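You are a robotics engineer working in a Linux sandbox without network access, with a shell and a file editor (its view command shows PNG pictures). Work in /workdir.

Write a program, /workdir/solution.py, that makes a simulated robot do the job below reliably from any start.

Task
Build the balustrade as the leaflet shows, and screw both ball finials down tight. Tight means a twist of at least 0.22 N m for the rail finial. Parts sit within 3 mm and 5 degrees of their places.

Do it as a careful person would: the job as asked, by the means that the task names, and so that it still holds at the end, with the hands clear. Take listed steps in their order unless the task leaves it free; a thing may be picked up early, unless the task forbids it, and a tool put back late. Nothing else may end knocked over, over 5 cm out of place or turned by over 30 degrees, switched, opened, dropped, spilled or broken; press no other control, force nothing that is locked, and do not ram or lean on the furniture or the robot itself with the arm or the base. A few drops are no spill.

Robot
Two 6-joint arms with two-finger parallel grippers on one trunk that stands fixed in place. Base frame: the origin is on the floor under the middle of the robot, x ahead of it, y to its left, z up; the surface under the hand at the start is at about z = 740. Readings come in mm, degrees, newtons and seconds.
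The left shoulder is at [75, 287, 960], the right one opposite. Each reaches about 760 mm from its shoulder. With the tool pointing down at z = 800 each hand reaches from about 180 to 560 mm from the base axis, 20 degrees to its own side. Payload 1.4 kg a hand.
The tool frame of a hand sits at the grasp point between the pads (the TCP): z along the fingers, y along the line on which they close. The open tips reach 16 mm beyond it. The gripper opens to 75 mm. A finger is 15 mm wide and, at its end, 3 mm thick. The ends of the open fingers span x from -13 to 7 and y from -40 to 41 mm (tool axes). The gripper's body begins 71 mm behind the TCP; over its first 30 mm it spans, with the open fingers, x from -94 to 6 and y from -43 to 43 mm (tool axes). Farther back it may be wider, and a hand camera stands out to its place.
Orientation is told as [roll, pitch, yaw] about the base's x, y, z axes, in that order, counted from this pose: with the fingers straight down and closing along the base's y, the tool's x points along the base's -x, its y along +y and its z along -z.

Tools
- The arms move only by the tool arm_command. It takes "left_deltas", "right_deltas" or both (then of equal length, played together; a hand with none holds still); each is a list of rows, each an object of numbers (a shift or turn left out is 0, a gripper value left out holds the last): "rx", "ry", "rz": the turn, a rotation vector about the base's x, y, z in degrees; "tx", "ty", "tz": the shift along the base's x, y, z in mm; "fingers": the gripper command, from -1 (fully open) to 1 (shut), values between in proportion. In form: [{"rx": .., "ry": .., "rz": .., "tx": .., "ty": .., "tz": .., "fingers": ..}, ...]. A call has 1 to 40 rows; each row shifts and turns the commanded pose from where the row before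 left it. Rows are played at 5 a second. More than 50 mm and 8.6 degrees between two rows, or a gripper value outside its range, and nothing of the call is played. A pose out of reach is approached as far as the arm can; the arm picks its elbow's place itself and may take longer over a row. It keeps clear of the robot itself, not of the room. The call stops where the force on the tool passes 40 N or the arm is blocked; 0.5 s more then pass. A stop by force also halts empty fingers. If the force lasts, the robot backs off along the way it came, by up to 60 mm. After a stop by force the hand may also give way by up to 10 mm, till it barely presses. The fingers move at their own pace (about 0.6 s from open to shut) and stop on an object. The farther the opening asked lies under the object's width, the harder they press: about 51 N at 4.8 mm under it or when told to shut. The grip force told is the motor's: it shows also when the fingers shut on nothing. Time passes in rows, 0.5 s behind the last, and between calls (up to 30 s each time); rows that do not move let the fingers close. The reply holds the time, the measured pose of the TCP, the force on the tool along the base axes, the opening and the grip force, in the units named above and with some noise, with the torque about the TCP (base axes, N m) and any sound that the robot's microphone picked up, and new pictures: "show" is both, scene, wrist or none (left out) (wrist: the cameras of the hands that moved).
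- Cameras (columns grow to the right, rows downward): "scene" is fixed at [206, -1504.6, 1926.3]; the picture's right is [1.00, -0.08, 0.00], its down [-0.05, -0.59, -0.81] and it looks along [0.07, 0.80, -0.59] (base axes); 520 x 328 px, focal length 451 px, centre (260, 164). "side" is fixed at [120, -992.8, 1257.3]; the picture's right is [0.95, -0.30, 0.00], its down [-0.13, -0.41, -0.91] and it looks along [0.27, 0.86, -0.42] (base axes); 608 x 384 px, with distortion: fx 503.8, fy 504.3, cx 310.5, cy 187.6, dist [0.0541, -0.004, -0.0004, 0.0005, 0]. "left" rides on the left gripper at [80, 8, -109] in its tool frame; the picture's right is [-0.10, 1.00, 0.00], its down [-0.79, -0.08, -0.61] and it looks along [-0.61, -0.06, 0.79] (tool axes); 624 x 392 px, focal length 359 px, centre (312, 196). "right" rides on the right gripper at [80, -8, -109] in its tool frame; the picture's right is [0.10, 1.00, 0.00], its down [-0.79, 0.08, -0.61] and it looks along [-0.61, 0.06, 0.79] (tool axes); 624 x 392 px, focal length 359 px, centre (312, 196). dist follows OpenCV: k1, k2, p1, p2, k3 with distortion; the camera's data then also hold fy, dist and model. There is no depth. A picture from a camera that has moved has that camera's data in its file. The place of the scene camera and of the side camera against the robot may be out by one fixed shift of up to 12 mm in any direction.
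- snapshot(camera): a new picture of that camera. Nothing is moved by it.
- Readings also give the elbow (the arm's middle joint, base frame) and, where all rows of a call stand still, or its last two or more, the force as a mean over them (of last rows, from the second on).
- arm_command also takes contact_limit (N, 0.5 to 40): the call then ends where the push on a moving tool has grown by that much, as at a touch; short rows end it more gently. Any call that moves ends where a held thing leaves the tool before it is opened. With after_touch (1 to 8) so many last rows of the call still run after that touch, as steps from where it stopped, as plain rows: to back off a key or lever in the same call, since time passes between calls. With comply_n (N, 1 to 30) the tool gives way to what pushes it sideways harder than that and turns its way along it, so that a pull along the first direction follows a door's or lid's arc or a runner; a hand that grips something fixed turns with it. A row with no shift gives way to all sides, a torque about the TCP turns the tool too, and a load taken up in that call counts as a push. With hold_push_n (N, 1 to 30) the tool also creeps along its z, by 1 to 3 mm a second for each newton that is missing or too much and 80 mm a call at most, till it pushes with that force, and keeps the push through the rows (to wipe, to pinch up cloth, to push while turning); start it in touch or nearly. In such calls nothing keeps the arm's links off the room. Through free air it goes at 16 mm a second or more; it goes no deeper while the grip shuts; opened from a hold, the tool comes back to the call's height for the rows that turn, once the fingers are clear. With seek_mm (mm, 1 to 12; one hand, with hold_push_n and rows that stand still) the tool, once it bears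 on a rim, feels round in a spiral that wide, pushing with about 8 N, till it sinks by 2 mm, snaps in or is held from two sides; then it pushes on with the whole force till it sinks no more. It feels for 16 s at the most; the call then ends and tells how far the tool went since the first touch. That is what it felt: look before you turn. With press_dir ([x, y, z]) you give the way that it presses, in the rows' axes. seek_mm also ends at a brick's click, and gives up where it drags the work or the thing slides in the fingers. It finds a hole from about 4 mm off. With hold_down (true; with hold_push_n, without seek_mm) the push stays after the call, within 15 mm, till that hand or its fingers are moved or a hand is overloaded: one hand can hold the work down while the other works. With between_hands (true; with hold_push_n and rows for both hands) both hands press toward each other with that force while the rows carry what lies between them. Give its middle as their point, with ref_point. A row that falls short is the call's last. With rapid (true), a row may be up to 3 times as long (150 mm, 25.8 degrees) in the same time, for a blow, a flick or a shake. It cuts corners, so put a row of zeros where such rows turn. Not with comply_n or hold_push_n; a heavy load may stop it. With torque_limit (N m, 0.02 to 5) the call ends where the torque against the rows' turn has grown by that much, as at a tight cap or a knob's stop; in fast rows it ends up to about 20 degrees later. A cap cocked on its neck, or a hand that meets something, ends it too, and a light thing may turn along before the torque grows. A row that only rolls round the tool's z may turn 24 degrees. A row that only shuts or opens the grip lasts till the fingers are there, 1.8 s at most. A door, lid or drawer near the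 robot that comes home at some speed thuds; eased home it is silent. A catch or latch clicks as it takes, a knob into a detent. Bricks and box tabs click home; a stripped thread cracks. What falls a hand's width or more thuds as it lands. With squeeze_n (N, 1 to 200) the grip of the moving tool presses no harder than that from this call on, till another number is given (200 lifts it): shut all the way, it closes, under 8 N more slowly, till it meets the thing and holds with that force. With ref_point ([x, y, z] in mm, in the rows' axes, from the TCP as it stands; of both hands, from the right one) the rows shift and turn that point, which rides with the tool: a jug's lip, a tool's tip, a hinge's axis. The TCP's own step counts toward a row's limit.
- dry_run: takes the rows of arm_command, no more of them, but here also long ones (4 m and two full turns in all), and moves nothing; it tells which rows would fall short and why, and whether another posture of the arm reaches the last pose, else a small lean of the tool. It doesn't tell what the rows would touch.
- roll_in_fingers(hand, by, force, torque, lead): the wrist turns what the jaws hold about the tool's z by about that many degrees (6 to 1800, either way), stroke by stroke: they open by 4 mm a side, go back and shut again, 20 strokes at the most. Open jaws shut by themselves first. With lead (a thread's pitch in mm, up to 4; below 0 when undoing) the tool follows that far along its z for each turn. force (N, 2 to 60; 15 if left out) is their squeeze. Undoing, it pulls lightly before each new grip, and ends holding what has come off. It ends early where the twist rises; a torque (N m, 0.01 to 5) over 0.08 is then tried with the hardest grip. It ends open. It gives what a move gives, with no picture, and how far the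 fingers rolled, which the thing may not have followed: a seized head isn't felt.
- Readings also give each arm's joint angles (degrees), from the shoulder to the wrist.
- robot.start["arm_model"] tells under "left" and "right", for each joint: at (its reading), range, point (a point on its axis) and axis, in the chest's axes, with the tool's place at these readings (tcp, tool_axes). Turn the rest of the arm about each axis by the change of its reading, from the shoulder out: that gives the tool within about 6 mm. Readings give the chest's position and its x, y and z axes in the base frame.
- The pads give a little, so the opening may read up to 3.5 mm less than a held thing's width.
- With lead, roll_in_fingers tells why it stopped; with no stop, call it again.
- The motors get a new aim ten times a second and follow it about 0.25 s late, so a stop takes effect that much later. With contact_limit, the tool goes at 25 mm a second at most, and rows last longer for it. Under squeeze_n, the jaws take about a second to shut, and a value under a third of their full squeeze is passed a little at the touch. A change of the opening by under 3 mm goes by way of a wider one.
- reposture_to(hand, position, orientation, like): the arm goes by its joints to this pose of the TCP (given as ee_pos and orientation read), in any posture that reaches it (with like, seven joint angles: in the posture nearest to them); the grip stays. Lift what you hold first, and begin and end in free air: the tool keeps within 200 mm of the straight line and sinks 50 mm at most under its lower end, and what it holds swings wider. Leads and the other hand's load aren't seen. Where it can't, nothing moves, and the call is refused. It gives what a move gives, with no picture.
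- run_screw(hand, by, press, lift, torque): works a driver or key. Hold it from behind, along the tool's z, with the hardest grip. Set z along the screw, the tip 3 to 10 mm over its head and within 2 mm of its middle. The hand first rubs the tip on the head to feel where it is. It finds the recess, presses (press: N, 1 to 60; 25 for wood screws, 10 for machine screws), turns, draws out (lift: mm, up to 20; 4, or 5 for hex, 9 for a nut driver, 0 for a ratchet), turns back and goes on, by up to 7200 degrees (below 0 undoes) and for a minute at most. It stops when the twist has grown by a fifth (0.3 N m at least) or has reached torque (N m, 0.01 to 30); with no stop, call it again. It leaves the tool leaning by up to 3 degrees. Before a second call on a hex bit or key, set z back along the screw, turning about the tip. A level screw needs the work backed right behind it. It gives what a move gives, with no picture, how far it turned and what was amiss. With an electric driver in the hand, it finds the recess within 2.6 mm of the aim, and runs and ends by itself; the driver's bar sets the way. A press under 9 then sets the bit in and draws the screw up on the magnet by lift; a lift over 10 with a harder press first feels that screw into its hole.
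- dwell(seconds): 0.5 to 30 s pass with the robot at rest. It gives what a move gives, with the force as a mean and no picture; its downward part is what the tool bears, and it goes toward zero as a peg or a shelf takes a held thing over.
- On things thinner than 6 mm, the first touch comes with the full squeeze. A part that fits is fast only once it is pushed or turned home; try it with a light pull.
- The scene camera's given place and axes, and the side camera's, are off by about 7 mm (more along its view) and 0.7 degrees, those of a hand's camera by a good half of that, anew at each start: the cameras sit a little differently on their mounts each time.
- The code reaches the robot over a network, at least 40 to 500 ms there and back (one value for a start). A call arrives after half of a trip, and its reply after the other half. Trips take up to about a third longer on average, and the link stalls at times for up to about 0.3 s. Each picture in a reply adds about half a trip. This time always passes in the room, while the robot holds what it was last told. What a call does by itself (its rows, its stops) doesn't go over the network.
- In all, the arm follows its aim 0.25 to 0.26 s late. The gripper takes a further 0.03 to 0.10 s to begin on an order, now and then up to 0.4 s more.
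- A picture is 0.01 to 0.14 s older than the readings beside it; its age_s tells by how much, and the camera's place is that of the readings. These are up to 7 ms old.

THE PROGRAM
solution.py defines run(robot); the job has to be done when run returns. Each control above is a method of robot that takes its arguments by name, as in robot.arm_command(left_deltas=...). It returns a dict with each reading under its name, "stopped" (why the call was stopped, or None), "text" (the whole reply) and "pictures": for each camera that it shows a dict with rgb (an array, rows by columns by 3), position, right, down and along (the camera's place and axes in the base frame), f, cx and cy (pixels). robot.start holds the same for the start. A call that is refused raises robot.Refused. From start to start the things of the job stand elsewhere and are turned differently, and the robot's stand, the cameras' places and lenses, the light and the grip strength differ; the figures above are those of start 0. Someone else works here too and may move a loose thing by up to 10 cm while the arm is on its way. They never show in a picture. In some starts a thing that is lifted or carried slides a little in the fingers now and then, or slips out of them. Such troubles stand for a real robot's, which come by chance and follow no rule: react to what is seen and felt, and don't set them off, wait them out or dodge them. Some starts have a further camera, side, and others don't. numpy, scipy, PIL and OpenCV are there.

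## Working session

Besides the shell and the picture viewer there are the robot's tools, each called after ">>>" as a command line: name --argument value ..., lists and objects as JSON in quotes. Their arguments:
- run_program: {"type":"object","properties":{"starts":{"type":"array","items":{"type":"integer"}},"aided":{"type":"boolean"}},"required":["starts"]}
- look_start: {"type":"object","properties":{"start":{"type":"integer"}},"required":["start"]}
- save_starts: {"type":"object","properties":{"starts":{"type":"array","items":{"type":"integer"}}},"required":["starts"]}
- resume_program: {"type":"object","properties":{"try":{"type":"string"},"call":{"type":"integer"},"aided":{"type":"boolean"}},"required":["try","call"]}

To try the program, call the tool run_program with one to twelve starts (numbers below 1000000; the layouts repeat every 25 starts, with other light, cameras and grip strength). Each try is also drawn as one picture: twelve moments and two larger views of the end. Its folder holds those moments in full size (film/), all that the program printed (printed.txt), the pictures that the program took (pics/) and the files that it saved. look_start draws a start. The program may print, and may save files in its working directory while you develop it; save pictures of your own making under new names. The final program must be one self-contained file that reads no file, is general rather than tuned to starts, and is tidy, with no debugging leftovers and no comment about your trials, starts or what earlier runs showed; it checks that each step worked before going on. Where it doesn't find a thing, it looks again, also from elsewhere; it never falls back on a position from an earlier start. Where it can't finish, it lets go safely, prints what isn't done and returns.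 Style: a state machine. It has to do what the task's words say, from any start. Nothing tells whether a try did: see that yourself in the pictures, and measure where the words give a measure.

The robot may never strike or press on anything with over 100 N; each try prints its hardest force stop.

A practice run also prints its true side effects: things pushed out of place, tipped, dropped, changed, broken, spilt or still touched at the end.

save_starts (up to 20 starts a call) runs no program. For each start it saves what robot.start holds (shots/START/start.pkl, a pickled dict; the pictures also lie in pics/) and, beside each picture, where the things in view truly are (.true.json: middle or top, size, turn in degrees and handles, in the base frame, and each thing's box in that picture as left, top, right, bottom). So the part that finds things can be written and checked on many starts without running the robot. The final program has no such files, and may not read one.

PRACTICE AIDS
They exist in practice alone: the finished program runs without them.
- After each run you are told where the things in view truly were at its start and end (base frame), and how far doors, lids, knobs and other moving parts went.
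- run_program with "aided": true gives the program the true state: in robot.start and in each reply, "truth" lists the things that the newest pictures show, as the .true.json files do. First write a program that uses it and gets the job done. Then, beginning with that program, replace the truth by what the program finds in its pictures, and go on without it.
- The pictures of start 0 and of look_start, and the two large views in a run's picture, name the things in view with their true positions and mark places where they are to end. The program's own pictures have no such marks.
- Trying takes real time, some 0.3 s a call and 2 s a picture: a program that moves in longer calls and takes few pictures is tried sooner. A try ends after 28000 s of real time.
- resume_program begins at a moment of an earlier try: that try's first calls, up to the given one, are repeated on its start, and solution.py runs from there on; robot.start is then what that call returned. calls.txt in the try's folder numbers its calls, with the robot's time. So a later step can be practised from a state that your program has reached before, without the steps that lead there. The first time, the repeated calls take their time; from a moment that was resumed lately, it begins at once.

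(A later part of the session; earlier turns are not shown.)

```bash
cd /workdir; cat src/60_chart.py src/65_scene.py
```

```text
# ---------------------------------------------------------------- where things are

def standing_levels(kind):
    """Heights at which a sighted thing is found when it stands upright."""
    if kind in ROUND_KINDS:
        return [floor + SHAPES[kind].height / 2 for floor in (TABLE_Z, BOARD_Z)]
    return [TABLE_Z + offset[2] for feature, offset in BASE_FEATURES if feature == kind][:1]


@dataclass(eq=False)
class Mark:
    """A point that is followed from picture to picture. In a hand, its place and axis count in tool axes."""
    kind: str
    carrier: Arm = None
    credit: float = 0.0
    seen: int = -1          # number of the last picture that showed it
    levelled: bool = False
    spread: np.ndarray = field(default_factory=lambda: np.zeros((3, 3)))
    top: np.ndarray = field(default_factory=lambda: np.zeros(3))

    def vote(self, axis, sense, weight):
        self.spread = 0.9 * self.spread + weight * np.outer(axis, axis)
        self.top = 0.9 * self.top + weight * sense * axis

    def axis(self):
        axis = np.linalg.eigh(self.spread)[1][:, 2]
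        return axis * np.copysign(1, axis @ self.top)


class Chart:
    """A Kalman filter over both arms' build errors and all marks. The base is one mark: x, y and yaw."""

    def __init__(self, arms):
        self.arms, self.marks, self.pictures = arms, [], 0
        self.rough, self.started = True, 0      # whether this is a first pass, and how many marks were started
        self.postures = {arm: np.zeros(6) for arm in arms}
        self.state = np.tile(Build.USUAL, 2)
        self.doubt = np.diag(np.tile(Build.SPREAD, 2) ** 2)
        self.rebuild()

    def slot(self, owner):
        if isinstance(owner, Arm):
            return len(Build.USUAL) * self.arms.index(owner) + np.arange(len(Build.USUAL))
        return 2 * len(Build.USUAL) + 3 * self.marks.index(owner) + np.arange(3)

    def value(self, mark):
        return self.state[self.slot(mark)]

    def place(self, mark):
        if mark.carrier is None:
            return self.value(mark)
        place, axes = mark.carrier.pose()
        return place + axes @ self.value(mark)

    def sigma(self, mark):
        return np.sqrt(np.diag(self.doubt)[self.slot(mark)])

    def of(self, *kinds):
        """Marks outside the hands, the most trusted first."""
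        return sorted((m for m in self.marks if m.kind in kinds and m.carrier is None), key=lambda m: (-m.credit, -m.seen))

    def add(self, mark, value, sigma):
        self.marks.append(mark)
        self.started += 1
        self.state, self.doubt = np.r_[self.state, value], np.pad(self.doubt, (0, 3))
        self.doubt[self.slot(mark), self.slot(mark)] = np.square(sigma)
        return mark

    def loosen(self, marks, shift, twist=(0, 0, 0), pivot=np.zeros(3)):
        """The marks may have moved as one body: by this much along each axis, and by this much about the pivot."""
        moves = [riding(self.value(mark) - pivot) for mark in marks]
        moves = np.vstack([np.vstack([move[:2] * [1, 1, 0, 0, 0, 1], np.eye(6)[5]]) if mark.kind == "base" else move
                           for mark, move in zip(marks, moves)]) * np.r_[shift, twist]
        slots = np.ravel([self.slot(mark) for mark in marks])
        self.doubt[np.ix_(slots, slots)] += moves @ moves.T

    def drop(self, *marks):
        for mark in marks:
            if mark in self.marks:
                keep = np.setdiff1d(np.arange(len(self.state)), self.slot(mark))
                self.state, self.doubt = self.state[keep], self.doubt[np.ix_(keep, keep)]
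                self.marks.remove(mark)

    def features(self):
        """All that a picture may show: (mark, kind, offset on the base)."""
        return [(mark, kind, offset) for mark in self.marks
                for kind, offset in (BASE_FEATURES if mark.kind == "base" else [(mark.kind, None)])]

    def expected(self, view):
        """Rays and angular sizes of the features that should be in the picture."""
        place, axes = view.camera()
        seen = [((Base(self.value(mark)).point(offset[0], offset[2]) if mark.kind == "base" else self.place(mark)) - place) @ axes
                for mark, _, offset in self.features()]
        return [(unit(v), SPANS[kind] / norm(v)) for v, (_, kind, _) in zip(seen, self.features())
                if view.shows(v, 0) and 50 < norm(v) < 450]

    def linearise(self, view, state, pairs):
        """Misses (across the ray, and in log distance), their slopes and their noise for (sighting, feature) pairs."""
        builds = {arm: Build(arm.build.side, state[self.slot(arm)]) for arm in view.slopes}
        eye, eye_axes = builds[view.arm].camera(view.joints, view.way)
        hands = {arm: build.tool(arm.joints, arm.leaning()) for arm, build in builds.items() if arm.held}
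        misses, slopes, noises = [], [], []
        for sighting, (mark, _, offset) in pairs:
            slot, moves = self.slot(mark), np.zeros((3, len(state)))
            point, moves[:, slot] = state[slot], np.eye(3)
            if mark.kind == "base":
                lever = about(2, point[2]) @ offset
                point, moves[:, slot[2]] = np.r_[point[:2], TABLE_Z] + lever, riding(lever)[:, 5]
            elif mark.carrier:
                hand, moves[:, slot] = hands[mark.carrier]
                point = hand + moves[:, slot] @ point
                moves[:, self.slot(mark.carrier)] = riding(point - hand) @ view.slopes[mark.carrier][0]
            moves[:, self.slot(view.arm)] -= riding(point - eye) @ view.slopes[view.arm][1]
            seen = (point - eye) @ eye_axes
            across, distance = turn_onto(sighting.ray)[:, :2].T, norm(seen)
            misses.append(np.r_[-across @ seen / distance, np.log(sighting.distance / distance)])
            slopes.append(np.vstack([across - np.outer(across @ seen, seen) / distance ** 2, seen / distance]) @ eye_axes.T @ moves / distance)
            bearing = np.hypot(sighting.blur * SPANS[sighting.kind], 0.25) / sighting.distance
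            noises.append([bearing, bearing, 0.015 + 0.8 * sighting.blur])
        return np.ravel(misses), np.vstack(slopes), np.ravel(noises) ** 2

    def pair_up(self, view, sightings):
        """The likeliest set of pairs: each match narrows down where the other things should appear."""
        pairs = [(s, feature) for s in sightings for feature in self.features() if feature[1] == s.kind]
        if not pairs:
            return []
        misses, slopes, noises = self.linearise(view, self.state, pairs)
        every = np.arange(len(pairs))

        def gains(misses, spread):
            blocks, each = spread.reshape(len(pairs), 3, -1, 3)[every, :, every], misses.reshape(-1, 3)
            surprise = np.sum(each * np.linalg.solve(blocks, each[..., None])[..., 0], 1)
            return np.where(np.abs(each).max(1) < 0.5, -0.5 * (surprise + np.linalg.slogdet(blocks + 1e-12 * np.eye(3))[1]) - 1, -1)

        def follow_from(first, misses, spread):
            chosen, total, free = [], 0.0, np.ones(len(pairs), bool)
            while (gain := gains(misses, spread)[first]) > 0 and free[first]:
                chosen, total = chosen + [pairs[first]], total + gain
                free &= [s is not pairs[first][0] and (f[0] is not pairs[first][1][0] or f[2] is not pairs[first][1][2]) for s, f in pairs]
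                rows = 3 * first + np.arange(3)
                pull = np.linalg.solve(spread[np.ix_(rows, rows)], spread[rows]).T
                misses, spread = misses - pull @ misses[rows], spread - pull @ spread[rows] + np.diag(np.isin(np.arange(len(misses)), rows))
                first = np.argmax(np.where(free, gains(misses, spread), -9))
            return total, chosen

        spread = slopes @ self.doubt @ slopes.T + 2 * np.diag(noises)
        return max((follow_from(first, misses, spread) for first in np.argsort(-gains(misses, spread))[:6]),
                   key=lambda outcome: outcome[0])[1]

    def absorb(self, view, sightings):
        """Takes in a picture: corrects builds and marks, starts new marks and discredits those that are gone."""
        self.pictures += 1
        postures = {arm: arm.joints for arm in self.arms if arm.held} | {view.arm: view.joints}
        self.age(postures)
        view.slopes = {arm: arm.build.slopes(joints) for arm, joints in postures.items()}
        pairs = self.pair_up(view, sightings)
        place, axes = view.camera()
        for sighting in sightings:
            point = place + axes @ sighting.ray * sighting.distance
            if (sighting.quality > 0.5 and all(sighting is not paired for paired, _ in pairs) and sighting.distance < 800
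                    and abs(point[2] - 860) < 135 + 0.12 * sighting.distance and norm(point[:2]) < 950
                    and not any(mark.carrier and mark.kind == sighting.kind and norm(self.place(mark) - point) < 45
                                for mark in self.marks)):
                mark = self.add(Mark(sighting.kind), point, 100)
                pairs.append((sighting, (mark, mark.kind, None)))
        if pairs:
            self.correct(view, pairs)
        axes = view.camera()[1]
        for sighting, (mark, _, _) in pairs:
            mark.credit, mark.seen = min(mark.credit + sighting.quality, 3.0), self.pictures
            axis = axes @ sighting.axis @ (mark.carrier.pose()[1] if mark.carrier else np.eye(3))
            mark.vote(axis, sighting.sense, sighting.quality * (0.03 / sighting.blur) ** 2)
            self.level(mark)
        self.rebuild()
        self.discredit(view, sightings)
        self.find_base()

    def age(self, postures):
        """All drifts a little from picture to picture, and an arm's passing offsets fade as it moves."""
        for arm, joints in postures.items():
            slot, kept = self.slot(arm)[24:], 0.93 * np.exp(-np.abs(joints - self.postures[arm]).max() / 20)
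            self.postures[arm] = joints
            self.state[slot] *= kept
            self.doubt[slot] *= kept
            self.doubt[:, slot] *= kept
            self.doubt[slot, slot] += (1 - kept ** 2) * Build.SPREAD[24:] ** 2
        drifts = [[0.08, 0.08, 0.02 if mark.levelled or mark.kind == "base" else 0.08] for mark in self.marks]
        self.doubt += np.diag(np.r_[np.tile(0.008 * Build.SPREAD, 2), np.ravel(drifts)] ** 2)
        self.rebuild()

    def rebuild(self):
        for arm in self.arms:
            arm.build = Build(arm.build.side, self.state[self.slot(arm)])

    def correct(self, view, pairs):
        state = self.state
        for round_ in range(3):
            misses, slopes, noises = self.linearise(view, state, pairs)
            if round_:
                noises = noises * np.repeat(np.maximum(1, np.sum((misses ** 2 / noises).reshape(-1, 3), 1) / 5), 3)
            gain = np.linalg.solve(slopes @ self.doubt @ slopes.T + np.diag(noises), slopes @ self.doubt).T
            state = self.state + gain @ (misses + slopes @ (state - self.state))
        doubt = self.doubt - gain @ slopes @ self.doubt
        self.state, self.doubt = state, (doubt + doubt.T) / 2
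        self.rebuild()

    def level(self, mark):
        """Pins an upright thing's height, once only one of its usual heights fits."""
        if self.rough or mark.levelled or mark.carrier or (mark.kind in ROUND_KINDS and abs(mark.axis()[2]) < 0.985):
            return
        slot = self.slot(mark)[2]
        height, sigma = self.state[slot], self.sigma(mark)[2]
        fitting = [z for z in standing_levels(mark.kind) if abs(z - height) < 2.5 * sigma + 1]
        if len(fitting) == 1 and (sigma < 2 or mark.kind not in ROUND_KINDS):
            gain = self.doubt[slot] / (sigma ** 2 + 0.1)
            self.state, self.doubt = self.state + gain * (fitting[0] - height), self.doubt - np.outer(gain, self.doubt[slot])
            mark.levelled = True

    def discredit(self, view, sightings):
        """A mark loses credit where the picture shows bare furniture, or another thing, in its place."""
        place, axes = view.camera()
        for mark in self.of(*SPANS):
            point = self.value(mark)
            seen = (point - place) @ axes
            if mark.seen == self.pictures or not view.shows(seen, 15) or norm(seen) > 600:
                continue
            bare = view.bare_at(point - 10 * mark.axis() * (mark.kind in ("tip", "stud", "shoulder")))
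            taken = any(norm(np.cross(seen, s.ray)) < 0.7 * SPANS[mark.kind] and s.quality > 0.7
                        and abs(s.distance - norm(seen)) < 0.15 * norm(seen) for s in sightings)
            if self.sigma(mark).max() < 12 + 0.02 * norm(seen) and (bare or taken):
                mark.credit -= min(1.6, 350 / norm(seen)) * (1 if bare else 0.6)
                if mark.credit <= 0:
                    self.drop(mark)

    def find_base(self):
        """Joins stray holes, shoulders and studs into a base, which replaces an earlier one."""
        strays, old = self.of("hole", "shoulder", "stud"), self.of("base")
        if len(strays) < 3:
            return
        points = np.array([self.value(mark)[:2] for mark in strays])
        guesses = np.array([(i, offset[0]) for i, mark in enumerate(strays) for kind, offset in BASE_FEATURES if kind == mark.kind])
        index, along = guesses[:, 0].astype(int), guesses[:, 1]
        a, b = np.nonzero((along[:, None] > along) & (index[:, None] != index))
        ways = unit(points[index[a]] - points[index[b]])
        centres = (points[index[a]] + points[index[b]] - ways * (along[a] + along[b])[:, None]) / 2
        fits = norm(centres[:, None] + ways[:, None] * along[:, None] - points[index]) < 9
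        scores = fits @ [min(strays[i].credit, 1.5) for i in index] * fits[np.arange(len(a)), a]
        if len(a) and scores.max() > 2.6 and all(self.pictures > mark.seen for mark in old):
            best = scores.argmax()
            yaw = self.value(old[0])[2] if old else 0
            yaw += (heading(ways[best]) - yaw + 90) % 180 - 90
            if not old or max(strays[i].seen for i in index[fits[best]]) == self.pictures:
                sigma = 3 + 2 * min(self.sigma(strays[i]).max() for i in index[fits[best]])
                self.drop(*old, *strays)
                self.add(Mark("base", credit=3.0, seen=self.pictures), np.r_[centres[best], yaw], [sigma, sigma, 4])

    def start_over(self):
        """Keeps the estimates as first guesses only, so that pictures taken before calibration can be taken in anew."""
        self.rough = False
        self.drop(*[mark for mark in self.marks if mark.credit < 1.2])
        self.doubt = np.diag(np.r_[np.tile(Build.SPREAD, 2), np.full(3 * len(self.marks), 8.0)] ** 2)
        for mark in self.marks:
            mark.credit = 0.1
        self.rebuild()


# ---------------------------------------------------------------- what is known of the bench

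TABLE = Solid(np.array([400.0, 0, TABLE_Z - 50]), (1400, 1400, 50))
SHOULDERS = np.array([[60.0, 300], [60, -300]])


def reach_to(points):
    """Distance over the bench from each of the two shoulders."""
    return norm(np.asarray(points)[..., None, :2] - SHOULDERS)


def squared_up(axis):
    """An axis that is as good as upright, made upright."""
    return UP * np.sign(axis[2]) if abs(axis[2]) > 0.99 else axis


class Scene:
    """Reads the chart's marks as the base and the parts, and keeps track of the furniture and the filled seats."""

    def __init__(self, arms):
        self.arms, self.eye, self.floor, self.chart = arms, Eye(), Floor(), Chart(arms)
        self.seats, self.furniture = leaflet_seats(), {}

    def sightings(self, view):
        return self.eye.read(view, view.camera()[1][2], self.chart.expected(view))

    def absorb(self, view):
        self.chart.absorb(view, self.sightings(view))
        self.floor.absorb(view)
        return view

    def calibrate(self, views):
        """Takes in the first pictures: roughly in several orders, then once more from the most consistent outcome."""
        shots, charts = [(view, self.sightings(view)) for view in views], []
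        for _ in range(3):
            charts.append(Chart(self.arms))
            for i in RANDOM.permutation(len(shots)):
                charts[-1].absorb(*shots[i])
        self.chart = min(charts, key=lambda chart: chart.started)
        self.chart.start_over()
        for view in views:
            self.absorb(view)

    def fit_furniture(self):
        self.furniture = {surface: [solid for pose in self.floor.fit(surface) for solid in furniture(surface, pose)]
                          for surface, piece in PIECES.items() if piece.count}

    def fresh(self, marks):
        """Whether the last picture showed any of these marks."""
        return any(mark.seen == self.chart.pictures for mark in marks)

    @property
    def base(self):
        return next((Base(self.chart.value(mark)) for mark in self.chart.of("base")), None)

    def on_axis(self, point, xs=(-POST_X, -HOLE_X, 0, HOLE_X, POST_X)):
        """Whether a point lies over the base, on the line of a post or a rod."""
        base = self.base
        return bool(base) and point[2] > TABLE_Z + BEAM_TOP and any(norm((point - base.point(x, 0))[:2]) < 10 for x in xs)

    def base_marks(self):
        """The base and all that sits on it."""
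        return self.chart.of("base") + [mark for mark in self.chart.of(*SPANS) if self.on_axis(self.chart.value(mark))]

    def loosen_base(self, amount):
        """Allows for the base having slid, with all that sits on it."""
        self.chart.loosen(self.base_marks(), amount * FLAT, amount / 2 * UP, self.base.point(0, 0))

    def move_base(self, pose):
        """Takes the base to stand at a new pose; what sits on it will be seen anew."""
        mark, *riders = self.base_marks()
        self.chart.drop(*riders)
        self.chart.state[self.chart.slot(mark)] = pose

    def on_line(self, seat, height):
        """A seat's part with its middle at this height; the line follows a rod that leans in its hole."""
        part = replace(self.base.seated(seat), centre=self.base.point(seat.x, height))
        rod = self.occupant(replace(seat, kind="rod")) if seat.top == ROD_TOP else None
        if rod:
            lean = self.chart.value(rod.marks[0]) - self.base.point(seat.x, 0)
            part.centre += lean * FLAT * min(1.0, (height - BEAM_TOP) / (seat.entry - BEAM_TOP))
        return part

    def open_seats(self, kind=None):
        return [seat for seat in self.seats if not seat.filled and kind in (None, seat.kind)]

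    def occupant(self, seat):
        """The best-seen part of the seat's kind on the seat's line, at whatever height."""
        return next((part for part in self.parts(seat.kind) if part.tilt < 20 and self.on_axis(part.centre, [seat.x])), None)

    def parts(self, kind):
        """The parts of a kind outside the hands, the most trusted first."""
        value, parts = self.chart.value, []
        marks = self.chart.of({"rod": "tip", "rail": "eye"}.get(kind, kind))
        while marks:
            mark = marks.pop(0)
            if kind in ROUND_KINDS:
                axis = UP * np.sign(mark.axis()[2]) if mark.levelled else squared_up(mark.axis())
                axis = -axis if SHAPES[kind].reversible and axis[2] < 0 else axis
                parts.append(Part(kind, value(mark), turn_onto(axis), (mark,)))
                continue
            length, inward = (SHAPES["rod"].height, -mark.axis()) if kind == "rod" else (2 * POST_X, mark.axis())
            mate = next((other for other in marks if abs(norm(value(other) - value(mark)) - length) < 10
                         and angle_between(value(other) - value(mark), inward) < 30), None)
            if mate:
                marks.remove(mate)
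                ends = sorted((mark, mate), key=lambda end: -value(end)[2])
                along, middle = unit(value(ends[1]) - value(ends[0])), (value(mark) + value(mate)) / 2
                if kind == "rod":
                    parts.append(Part(kind, middle, turn_onto(-along), tuple(ends)))
                else:
                    axes = about(2, heading(along)) @ about(1, angle_between(along, UP) - 90)
                    parts.append(Part(kind, middle - SHAPES[kind].height / 2 * axes[:, 2], axes, tuple(ends)))
            elif kind == "rod":
                axis = UP if value(mark)[2] > TABLE_Z + 168 else -inward
                parts.append(Part(kind, value(mark) - length / 2 * axis, turn_onto(axis), (mark,)))
        return parts

    def loose(self, kind):
        """The parts of a kind that still wait for a seat; one that hangs over its seat is among them."""
        seats = self.open_seats(kind)
        parts = [part for part in self.parts(kind) if max(mark.credit for mark in part.marks) > 0.45 and (
            not self.on_axis(part.centre) or self.on_axis(part.centre, [seat.x for seat in seats if seat.step == self.step]))]
        return parts[:len(seats) - sum(bool(arm.held) and arm.held.kind == kind for arm in self.arms)]

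    @property
    def step(self):
        return min((seat.step for seat in self.open_seats()), default=None)

    def next_seat(self):
        """The next in the leaflet's order; within a step, the farthest comes first."""
        return min(self.open_seats(), key=lambda seat: (seat.step, -round(self.base.point(seat.x, 0)[0] / 50)))

    def missing(self):
        """The kinds of which not every part is accounted for."""
        held = [arm.held.kind for arm in self.arms if arm.held]
        return [kind for kind in SHAPES if len(self.loose(kind)) + held.count(kind) < len(self.open_seats(kind))]

    def floors(self):
        """What parts rest on."""
        return ([TABLE] + sum((self.furniture.get(surface, []) for surface in ("board", "rest", "holder")), [])
                + (self.base.footing() if self.base else []))

    def fixtures(self):
        base = self.base
        return self.furniture.get("leaflet", []) + (
            base.posts() + [base.seated(seat).solid() for seat in self.seats if seat.filled] if base else [])

    def things(self, without=()):
        """What stands in the way, but for the part with these marks."""
        return self.fixtures() + [part.solid() for kind in SHAPES for part in self.loose(kind)
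                                  if not set(part.marks) & set(without)]

    def solids(self, without=()):
        return self.floors() + self.things(without)

    def refreshed(self, part):
        """The part where its marks now are, turned no more than they demand."""
        if any(mark not in self.chart.marks for mark in part.marks):
            raise Trouble(f"the {part.kind} is no longer where it was")
        new = np.array([self.chart.value(mark) for mark in part.marks])
        old = np.array([min((point for _, point, _ in part.landmarks()), key=lambda point: norm(point - place)) for place in new])
        correction = turn_onto(new[1] - new[0], old[1] - old[0]) if len(new) == 2 else np.eye(3)
        return replace(part, centre=new.mean(0) + correction @ (part.centre - old.mean(0)), axes=correction @ part.axes)

    def marked(self, part, carrier, sigma, credit):
        """The part with new marks in place of its old ones."""
        self.chart.drop(*part.marks)
        marks, buried = [], part.kind == "rod" and not carrier and part.tilt < 20
        for kind, point, axis in part.landmarks()[:1 if buried else 2]:
            marks.append(self.chart.add(Mark(kind, carrier, credit), point, sigma))
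            marks[-1].vote(axis, 1.0, 0.3)
        return replace(part, marks=tuple(marks))

    def take_up(self, arm, part):
        """Notes that a part is now in the hand, where the pads have centred and squared it."""
        place, axes = arm.pose()
        held = axes.T @ part.axes
        held = replace(part, centre=(part.centre - place) @ axes * [1, 0, 1], axes=turn_onto(EY, held[:, 1]) @ held)
        arm.held = self.marked(held, arm, 0.3, 1.0)
        self.allow_sliding(arm, 1.0)

    def allow_sliding(self, arm, amount):
        self.chart.loosen(arm.held.marks, amount * np.array([0.7, 0.1, 0.7]), [0.3, amount, 0.3], 5 * UP)

    def let_go(self, arm, lands=None):
        """Notes that the hand is empty, and where its part should have come to rest."""
        self.chart.drop(*arm.held.marks)
        arm.held, arm.weight = None, 0.0
        return lands and self.marked(replace(lands, marks=()), None, 2.0, 0.5)
```

```bash
cd /workdir; cat src/70_planner.py src/72_towing.py
```

```text
# ---------------------------------------------------------------- choosing grips and stances

PAD_SPOTS = ((-2, 1, 0.0), (0.5, 6.5, 0.3), (3, 11, 0.8))   # where on the pads a part may be held (x, z), and the cost
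LIFT = 45.0                                                 # the hand comes and goes straight down and up by this much
RELAY_COST = 3.0


@dataclass
class Grips:
    """Ways to hold a kind of part: its middle and its axes in tool axes, and what each way costs."""
    centres: np.ndarray
    axes: np.ndarray
    costs: np.ndarray

    @staticmethod
    def all_for(kind):
        shape = SHAPES[kind]
        leans = np.arange(-85, 86, 5) if shape.reversible or kind == "rail" else np.arange(-175, 181, 5)
        ways = [(tool_axes(0, lean).T, hold, pad) for lean in leans for hold in shape.holds
                for pad in PAD_SPOTS[:3 if shape.height < 40 or abs(lean) > 30 else 1]]
        return Grips(np.array([[x, 0, z] - hold * axes[:, 2] for axes, hold, (x, z, _) in ways]),
                     np.array([axes for axes, _, _ in ways]), np.array([pad[2] for _, _, pad in ways]))

    @staticmethod
    def only(held):
        return Grips(held.centre[None], held.axes[None], np.zeros(1))


def hand_pose(part, held):
    """Where the tool is when the part that it holds in this way is at this pose."""
    axes = part.axes @ held.axes.T
    return part.centre - axes @ held.centre, axes


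def opening(kind):
    return 2 * SHAPES[kind].radius + 15


@dataclass
class Stances:
    """For each arm and grip, the best way to hold a part at one pose."""
    part: Part
    costs: np.ndarray
    turns: np.ndarray       # of the part about its bore, or end over end
    drops: np.ndarray       # how far over the pose the hand has to let go


@dataclass
class Move:
    """Which arm takes a part and how, and where it sets it down unless it goes to its seat."""
    arm: Arm
    part: Part
    grip: Part
    rise: float
    rest: Part = None


class Planner:
    def __init__(self, scene):
        self.scene, self.arms = scene, scene.arms

    @staticmethod
    def strain(arm, places, axes, gap, floors, things):
        """How awkward each pose of the tool is; infinite where it cannot be taken."""
        joints, costs = arm.build.solve(places, axes), np.full(len(places), np.inf)
        room = joint_room(joints)
        ok = np.flatnonzero(room > 4)
        balls = arm.build.balls(joints[ok], gap)
        balls[:, 2 * len(FINGER_BALLS):, 3] += 3
        clear = np.minimum(clearance(balls, floors, 14) + 1.8, clearance(balls, things + ROBOT_BODY, 15))
        stretch = np.maximum(-35 - joints[ok, 2], 0) / 15
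        shunned = sum(3 * np.exp(-np.sum(((joints[ok] - posture) / 12) ** 2, 1)) for posture in arm.shunned)
        costs[ok] = np.where(clear > 3, 6 / np.maximum(clear, 3) + 5 / room[ok] + stretch + shunned, np.inf)
        return costs

    def stances(self, part, grips, things, rise=LIFT, drops=(0,), wanted=True, step=12, sweep=1):
        """Tries the hand all round the part; it must be able to turn back by `sweep` steps from there."""
        turns = about(2, np.arange(0, 360, 180 if part.kind == "rail" else step))
        if part.shape.reversible:
            turns = np.concatenate([turns, turns @ about(0, 180)])
        axes = (part.axes @ turns)[:, None] @ inverse(grips.axes)
        places, floors = part.centre - apply(axes, grips.centres), self.scene.floors()
        costs, heights = np.full((2, 2) + axes.shape[:2], np.inf)
        for arm, cost, height, live in zip(self.arms, costs, heights, np.broadcast_to(wanted, (2, len(grips.costs)))):
            live = live & (axes[..., 2, 2] < -0.25) & (norm(part.centre[:2] - arm.build.root[:2]) < 740)
            above = np.full(live.shape, np.inf)
            above[live] = self.strain(arm, places[live] + rise * UP, axes[live], opening(part.kind), floors, things)
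            for drop in drops:
                live = np.isfinite(above) & np.isinf(cost)
                below = self.strain(arm, places[live] + drop * UP, axes[live], opening(part.kind), floors, things)
                cost[live], height[live] = np.maximum(above[live], below) + drop / 40, drop
        costs = np.max([np.roll(costs, shift, 1) for shift in range(sweep)], 0)
        best = costs.argmin(1)
        return Stances(part, costs.min(1), turns[best], np.take_along_axis(heights, best[:, None], 1)[:, 0])

    def rise_from(self, part):
        """How far a part has to go up to be free."""
        if not self.scene.on_axis(part.centre):
            return LIFT
        seat = min(self.scene.open_seats(part.kind), key=lambda seat: norm(self.scene.base.point(seat.x, seat.z) - part.centre))
        return max(LIFT, TABLE_Z + seat.hover - part.centre[2])

    def picking(self, part, grips):
        return self.stances(part, grips, self.scene.things(part.marks) + [part.solid()], self.rise_from(part))

    def fitting(self, seat, grips, wanted=True):
        part = self.scene.base.seated(seat)
        drops = [drop for drop in (0, 6, 15, 30, 45, 60, 75) if drop == 0 or seat.z + drop < seat.entry - 14]
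        if seat.kind in ("rod", "rail", "finial"):
            drops = drops[:1]
        occupant = self.scene.occupant(seat)
        things = self.scene.things(occupant.marks if occupant else ()) + [part.solid()]
        return self.stances(part, grips, things, seat.hover - seat.z, drops, wanted, sweep=7 if seat.kind == "finial" else 1)

    def rests(self, kind, lying, without):
        """Poses, spread over the bare bench, in which a part could be set down."""
        things, shape = self.scene.things(without), SHAPES[kind]
        spots = self.scene.floor.bare_spots()
        spots = spots[(reach_to(spots).min(1) < 560) & (reach_to(spots).min(1) > 230)]
        around = np.c_[spots + 30 * UP, np.full(len(spots), 25)][:, None]
        room = clearance(around, things + self.scene.base.footing() + ROBOT_BODY, 90)
        ranks, chosen = room - 0.25 * np.maximum(reach_to(spots).max(1) - 480, 0), []
        ranks[room < 20] = -np.inf
        while len(chosen) < (5 if lying else 14) and np.isfinite(ranks).any():
            chosen.append(spots[ranks.argmax()])
            ranks[norm(spots - chosen[-1]) < (130 if lying else 75)] = -np.inf
        if not lying:
            return [Part(kind, spot + shape.height / 2 * UP, np.eye(3)) for spot in chosen]
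        height, tip = (shape.height / 2, 0) if kind == "rail" else (shape.radius, 90)
        parts = [Part(kind, spot + height * UP, about(2, yaw) @ about(1, tip)) for spot in chosen
                 for yaw in np.arange(0, 180 if shape.reversible or kind == "rail" else 360, 45)]
        return [part for part in parts if clearance(part.balls(), things) > 12
                and clearance(part.balls() + [0, 0, 4, 0], self.scene.floors()) > 0]

    def resting(self, part, grips, lying, wanted=True, drops=(0,)):
        things = self.scene.things(part.marks)
        return [self.stances(rest, grips, things + [rest.solid()], drops=drops, wanted=wanted, step=20)
                for rest in self.rests(part.kind, lying, part.marks)]

    @staticmethod
    def cheapest(start, ends, grips):
        """The least cost from a start to one of the ends, given with their onward costs: cost, end, arm and grip."""
        if not ends:
            return np.inf, None, 0, 0
        totals = np.array([start.costs + end.costs + grips.costs + onward for end, onward in ends])
        end, arm, grip = np.unravel_index(totals.argmin(), totals.shape)
        return totals.min(), ends[end][0], arm, grip

    def move(self, start, grips, arm, grip, rest):
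        return Move(self.arms[arm], start.part.turned(start.turns[arm, grip]),
                    Part(start.part.kind, grips.centres[grip], grips.axes[grip]), self.rise_from(start.part), rest)

    def route(self, part, seat):
        """The next move on a part's best way to its seat, by way of rests where one grip cannot do it."""
        grips, long = Grips.all_for(part.kind), part.kind in ("rod", "rail")
        start = self.picking(part, grips)
        ready = long or part.tilt < 1
        if ready:
            cost, _, *how = self.cheapest(start, [(self.fitting(seat, grips, np.isfinite(start.costs)), 0)], grips)
            if cost < 8:
                return self.move(start, grips, *how, None)
        if np.isfinite(start.costs).any():
            finish, relays = self.fitting(seat, grips), []
            rests = self.resting(part, grips, long)
            for round_ in range(2 if long else 3):
                rests, onward = (rests, relays + [(finish, 0)]) if round_ < 2 else (self.resting(part, grips, True), relays)
                relays = relays + [(rest, self.cheapest(rest, onward, grips)[0] + RELAY_COST) for rest in rests]
                cost, end, *how = self.cheapest(start, relays + [(finish, 0)] * int(ready), grips)
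                if np.isfinite(cost):
                    return self.move(start, grips, *how, None if end is finish else end.part)
        return self.clearing(part)

    def clearing(self, part):
        """A move that takes a neighbour away from a part which the hand cannot get at."""
        others = [other for kind in ROUND_KINDS for other in self.scene.loose(kind) if other.marks != part.marks]
        for other in sorted(others, key=lambda other: part.solid().distance(other.centre)):
            if part.solid().distance(other.centre) < 150:
                with suppress(Trouble):
                    return self.removal(other, [part.solid()])
        raise Trouble(f"there is no way to take the {part.kind} to its seat")

    def removal(self, part, avoided):
        grips = Grips.all_for(part.kind)
        start = self.picking(part, grips)
        ends = [(rest, 2.0 * lying) for lying in {False, bool(part.tilt > 50)}
                for rest in self.resting(part, grips, lying, np.isfinite(start.costs))
                if clearance(rest.part.balls(), avoided, 200) > 150]
        cost, end, *how = self.cheapest(start, ends, grips)
        if np.isinf(cost):
            raise Trouble(f"the {part.kind} cannot be moved aside")
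        return self.move(start, grips, *how, end.part)

    def with_held(self, arm):
        """The grip that an arm has, as the only one to be tried."""
        return Grips.only(arm.held), np.array([[each is arm] for each in self.arms])

    def way_in(self, arm, seat):
        """How to turn the held part for its seat, and how far over the seat to let go; None if it cannot be done."""
        stances, index = self.fitting(seat, *self.with_held(arm)), (self.arms.index(arm), 0)
        return (stances.turns[index], stances.drops[index]) if np.isfinite(stances.costs[index]) else None

    def way_down(self, arm, rest):
        """The pose for setting the held part down, at this rest or else at the best one, and how far over it to let go."""
        (grips, wanted), index = self.with_held(arm), (self.arms.index(arm), 0)
        drops = (0, 3, 6, 12)
        choices = [lambda: [self.stances(rest, grips, self.scene.things(), drops=drops, wanted=wanted)] if rest else [],
                   lambda: self.resting(arm.held, grips, False, wanted, drops) if arm.held.kind in ROUND_KINDS else [],
                   lambda: self.resting(arm.held, grips, True, wanted, drops)]
        for choice in choices:
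            best = min(choice(), key=lambda stances: stances.costs[index], default=None)
            if best and np.isfinite(best.costs[index]):
                return best.part.turned(best.turns[index]), best.drops[index]
        raise Trouble(f"there is no place to set the {arm.held.kind} down")

    def part_for(self, seat):
        """The part that lies best for a seat, with the other seats of its kind in mind."""
        base, seats, parts = self.scene.base, self.scene.open_seats(seat.kind), self.scene.loose(seat.kind)
        far = [np.maximum(reach_to(points), 420) ** 2 for points in ([part.centre for part in parts],
                                                                     [base.point(each.x, 0) for each in seats])]
        hanging = [[self.scene.on_axis(part.centre, [each.x]) for each in seats] for part in parts]
        pairs = linear_sum_assignment((far[0][:, None] + far[1]).min(2) * np.logical_not(hanging))
        return next((parts[i] for i, j in zip(*pairs) if seats[j] is seat), parts[0])

    def orbit(self, ball, gap):
        """The arm, lean and longest run of azimuths with which a hand can be turned round a ball."""
        floors, things, best = self.scene.floors(), self.scene.things(), (0, None, 0, ())
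        for arm in self.arms:
            azimuths = heading(ball - arm.build.root) + np.arange(100, -101, -4)
            for lean in range(0, 61, 5):
                axes = tool_axes(azimuths, lean)
                costs = np.max([self.strain(arm, ball + rise * UP - axes @ [-2, 0, 3], axes, gap, floors, things)
                                for rise in (0, LIFT)], 0)
                edges = np.flatnonzero(np.diff(np.r_[0, costs < 2.3, 0])).reshape(-1, 2)
                for first, last in edges:
                    merit = last - first - lean / 5 - 5 * costs[first:last].mean()
                    if last - first > 8 and (merit > best[0] or not best[1]):
                        best = merit, arm, lean, azimuths[first:last]
        if not best[1]:
            raise Trouble("no hand can be turned round the finial")
        return best[1:]


# ---------------------------------------------------------------- bringing the base within reach

POST_REACH = 590.0      # farthest from a shoulder at which a finial is set on and turned with ease
TOW_HEIGHT, TOW_REACH = 112.0, 700.0


def posts_of(poses):
    along = unit_at(poses[..., 2])
    return poses[..., None, :2] + along[..., None, :] * [[-POST_X], [POST_X]]


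def towed(poses, ends, pulls):
    """Where bases come to stand when one post is pulled along a line and the other trails behind."""
    ahead = poses[..., 2] + 90 * (1 - ends)
    lag = np.radians((ahead - heading(pulls) + 180) % 360 - 180)
    after = np.degrees(2 * np.arctan(np.tan(lag / 2) * np.exp(-norm(pulls) / (2 * POST_X))) - lag)
    middles = poses[..., :2] + pulls + POST_X * (unit_at(ahead) - unit_at(ahead + after))
    return np.concatenate([middles, (poses[..., 2] + after)[..., None]], -1)


def ground_map(solids, points, margin=0.0):
    """Which points of the table the solids stand on."""
    balls = np.concatenate([points, np.broadcast_to([TABLE_Z + 12, 4], points.shape)], -1)[..., None, :]
    return np.float32(np.minimum(*(clearance(balls + [0, 0, z, 0], solids, 20) for z in (-4, 16))) < margin - 4)


class Overlap:
    """For any pose of the base: how many cells of the floor it shares with these solids, and with a margin round them."""

    def __init__(self, solids, margin):
        taken, patch = ground_map(solids, Floor.GRID, margin), Floor.CELL * (np.mgrid[-44:45, -44:45].T)
        self.cells = np.array([cv2.convertScaleAbs(cv2.filter2D(taken, -1, ground_map(Base(np.array([0, 0, yaw])).footing(), patch)))
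                               for yaw in range(0, 180, 3)])

    def __call__(self, poses):
        x, y, yaw = np.moveaxis(np.round((poses - [*Floor.GRID[0, 0], 0]) / [Floor.CELL, Floor.CELL, 3]).astype(int), -1, 0)
        return self.cells[yaw % 60, y, np.minimum(x, self.cells.shape[2] - 1)].astype(float)


class Towing:
    """Plans how to slide the base over the table, by its posts, to where all of it can be worked on."""

    def __init__(self, scene):
        self.scene, self.arms = scene, scene.arms

    def awkwardness(self, poses, spare=0.0):
        """By how many mm, roughly, bases at these poses are out of comfortable reach."""
        beyond = np.maximum(reach_to(posts_of(poses)).min(-1) - POST_REACH + spare, 0).sum(-1)
        near, railed = np.flatnonzero(beyond < 50), np.zeros(len(poses))
        axes = tool_axes(poses[near, 2, None, None] + [[0], [180]], [10, 25, 40])
        middles = np.c_[poses[near, :2], np.full(len(near), TABLE_Z + STUD_TOP + 28)][:, None, None]
        for shift in (0, spare):
            joints = np.array([arm.build.solve(middles + shift * EX, axes) for arm in self.arms])
            railed[near] += ((joint_room(joints) > 6 + shift / 4) & (joints[..., 2] > -50)).any((0, 2, 3))
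        return beyond + 10 * (railed < 2) + (railed < 1) * (50 + np.maximum(reach_to(poses).min(-1) - 480, 0) / 2)

    def openings(self, parts):
        """First pulls (post -1 or 1, and shift) of the best series of pulls, found by a wide beam search."""
        scene = self.scene
        fixed = Overlap(sum(scene.furniture.values(), []) + [part.solid() for kind in ("rod", "rail") for part in scene.loose(kind)], 10)
        movable = Overlap([part.solid() for part in parts], 12)
        ends, angles, lengths = (grid.ravel() for grid in np.meshgrid([-1, 1], np.arange(0, 360, 15), [30, 55, 90, 130, 180]))
        pulls = lengths[:, None] * unit_at(angles)
        poses, spent, firsts, outcomes = scene.base.pose[None], np.zeros(1), None, np.full(len(pulls), np.inf)
        staying = self.awkwardness(poses, 15)[0] / 4
        for _ in range(7):
            old, way = (grid.ravel() for grid in np.mgrid[:len(poses), :len(pulls)])
            post = posts_of(poses)[old, (ends[way] + 1) // 2]
            reaches = np.array([reach_to(post), reach_to(post + pulls[way])])
            keep = ((reaches.max(0) < TOW_REACH) & (reaches.min(0) > 340)).any(1)
            old, way, stretch = old[keep], way[keep], np.maximum(reaches.max(0).min(1)[keep] - 640, 0)
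            path = towed(poses[old, None], ends[way, None], pulls[way, None] * np.linspace(0.25, 1, 4)[:, None])
            grazing = np.maximum(fixed(path).max(1) - fixed(poses)[old], 0)
            spent = (spent[old] + 1 + lengths[way] / 200 + stretch / 60 + (grazing / 6) ** 2
                     + (movable(path).max(1) > movable(poses)[old] * (firsts is not None)))
            order = np.flatnonzero((spent < min(outcomes.min(), staying)) & (fixed(path).max(1) < 20 + fixed(scene.base.pose)))
            order = order[np.argsort(spent[order])]
            order = order[np.unique(np.round(path[order, -1] / [12, 16, 5]) @ [1, 1e3, 1e6], return_index=True)[1]]
            if not len(order):
                break
            poses, spent, firsts = path[order, -1], spent[order], (way if firsts is None else firsts[old])[order]
            left = self.awkwardness(poses, 15)
            np.minimum.at(outcomes, firsts, spent + left / 4)
            order = np.argsort(spent + left / 100)[:900]
            poses, spent, firsts = poses[order], spent[order], firsts[order]
        return [(ends[way], pulls[way]) for way in np.argsort(outcomes)[:20] if outcomes[way] < staying]

    def next_pull(self):
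        """The hold and the pull to go on with, and the parts that are in their way; no pull if none would help."""
        parts = [part for kind in ROUND_KINDS for part in self.scene.loose(kind)]
        for end, pull in self.openings(parts):
            path = towed(self.scene.base.pose, end, pull * np.linspace(0.1, 1, 10)[:, None])
            swept = [solid for pose in path for solid in Base(pose).footing()]
            with suppress(NoWay):
                return (*self.hold_for(end, pull), end, pull), [part for part in parts if clearance(part.balls(), swept) < 10]
        return None, []

    def hold_for(self, end, pull):
        """The arm and the tool's axes with which a post can be held all along a pull."""
        scene, best = self.scene, (np.inf, None, None)
        shares, floors, things = np.linspace(0, 1.1, 5), scene.floors(), scene.things()
        start, loose = scene.base.point(end * POST_X, TOW_HEIGHT), things[len(scene.fixtures()):] + scene.furniture["leaflet"]
        for arm in self.arms:
            azimuths, leans = np.meshgrid(heading(start + np.r_[pull, 0] / 2 - arm.build.root) + np.arange(-60, 61, 10), [50, 55, 60, 65, 70])
            axes = tool_axes(azimuths.ravel(), leans.ravel())
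            stops = [(start + 110 * UP, things)] + [
                (start + share * np.r_[pull, 0], loose + Base(towed(scene.base.pose, end, share * pull)).posts()) for share in shares]
            costs = np.max([Planner.strain(arm, np.tile(place, (len(axes), 1)), axes, 50, floors, solids) for place, solids in stops], 0)
            best = min(best, (costs.min(), arm, axes[costs.argmin()]), key=lambda entry: entry[0])
        if not best[1]:
            raise NoWay("no hand can hold the base's post")
        return best[1:]
```

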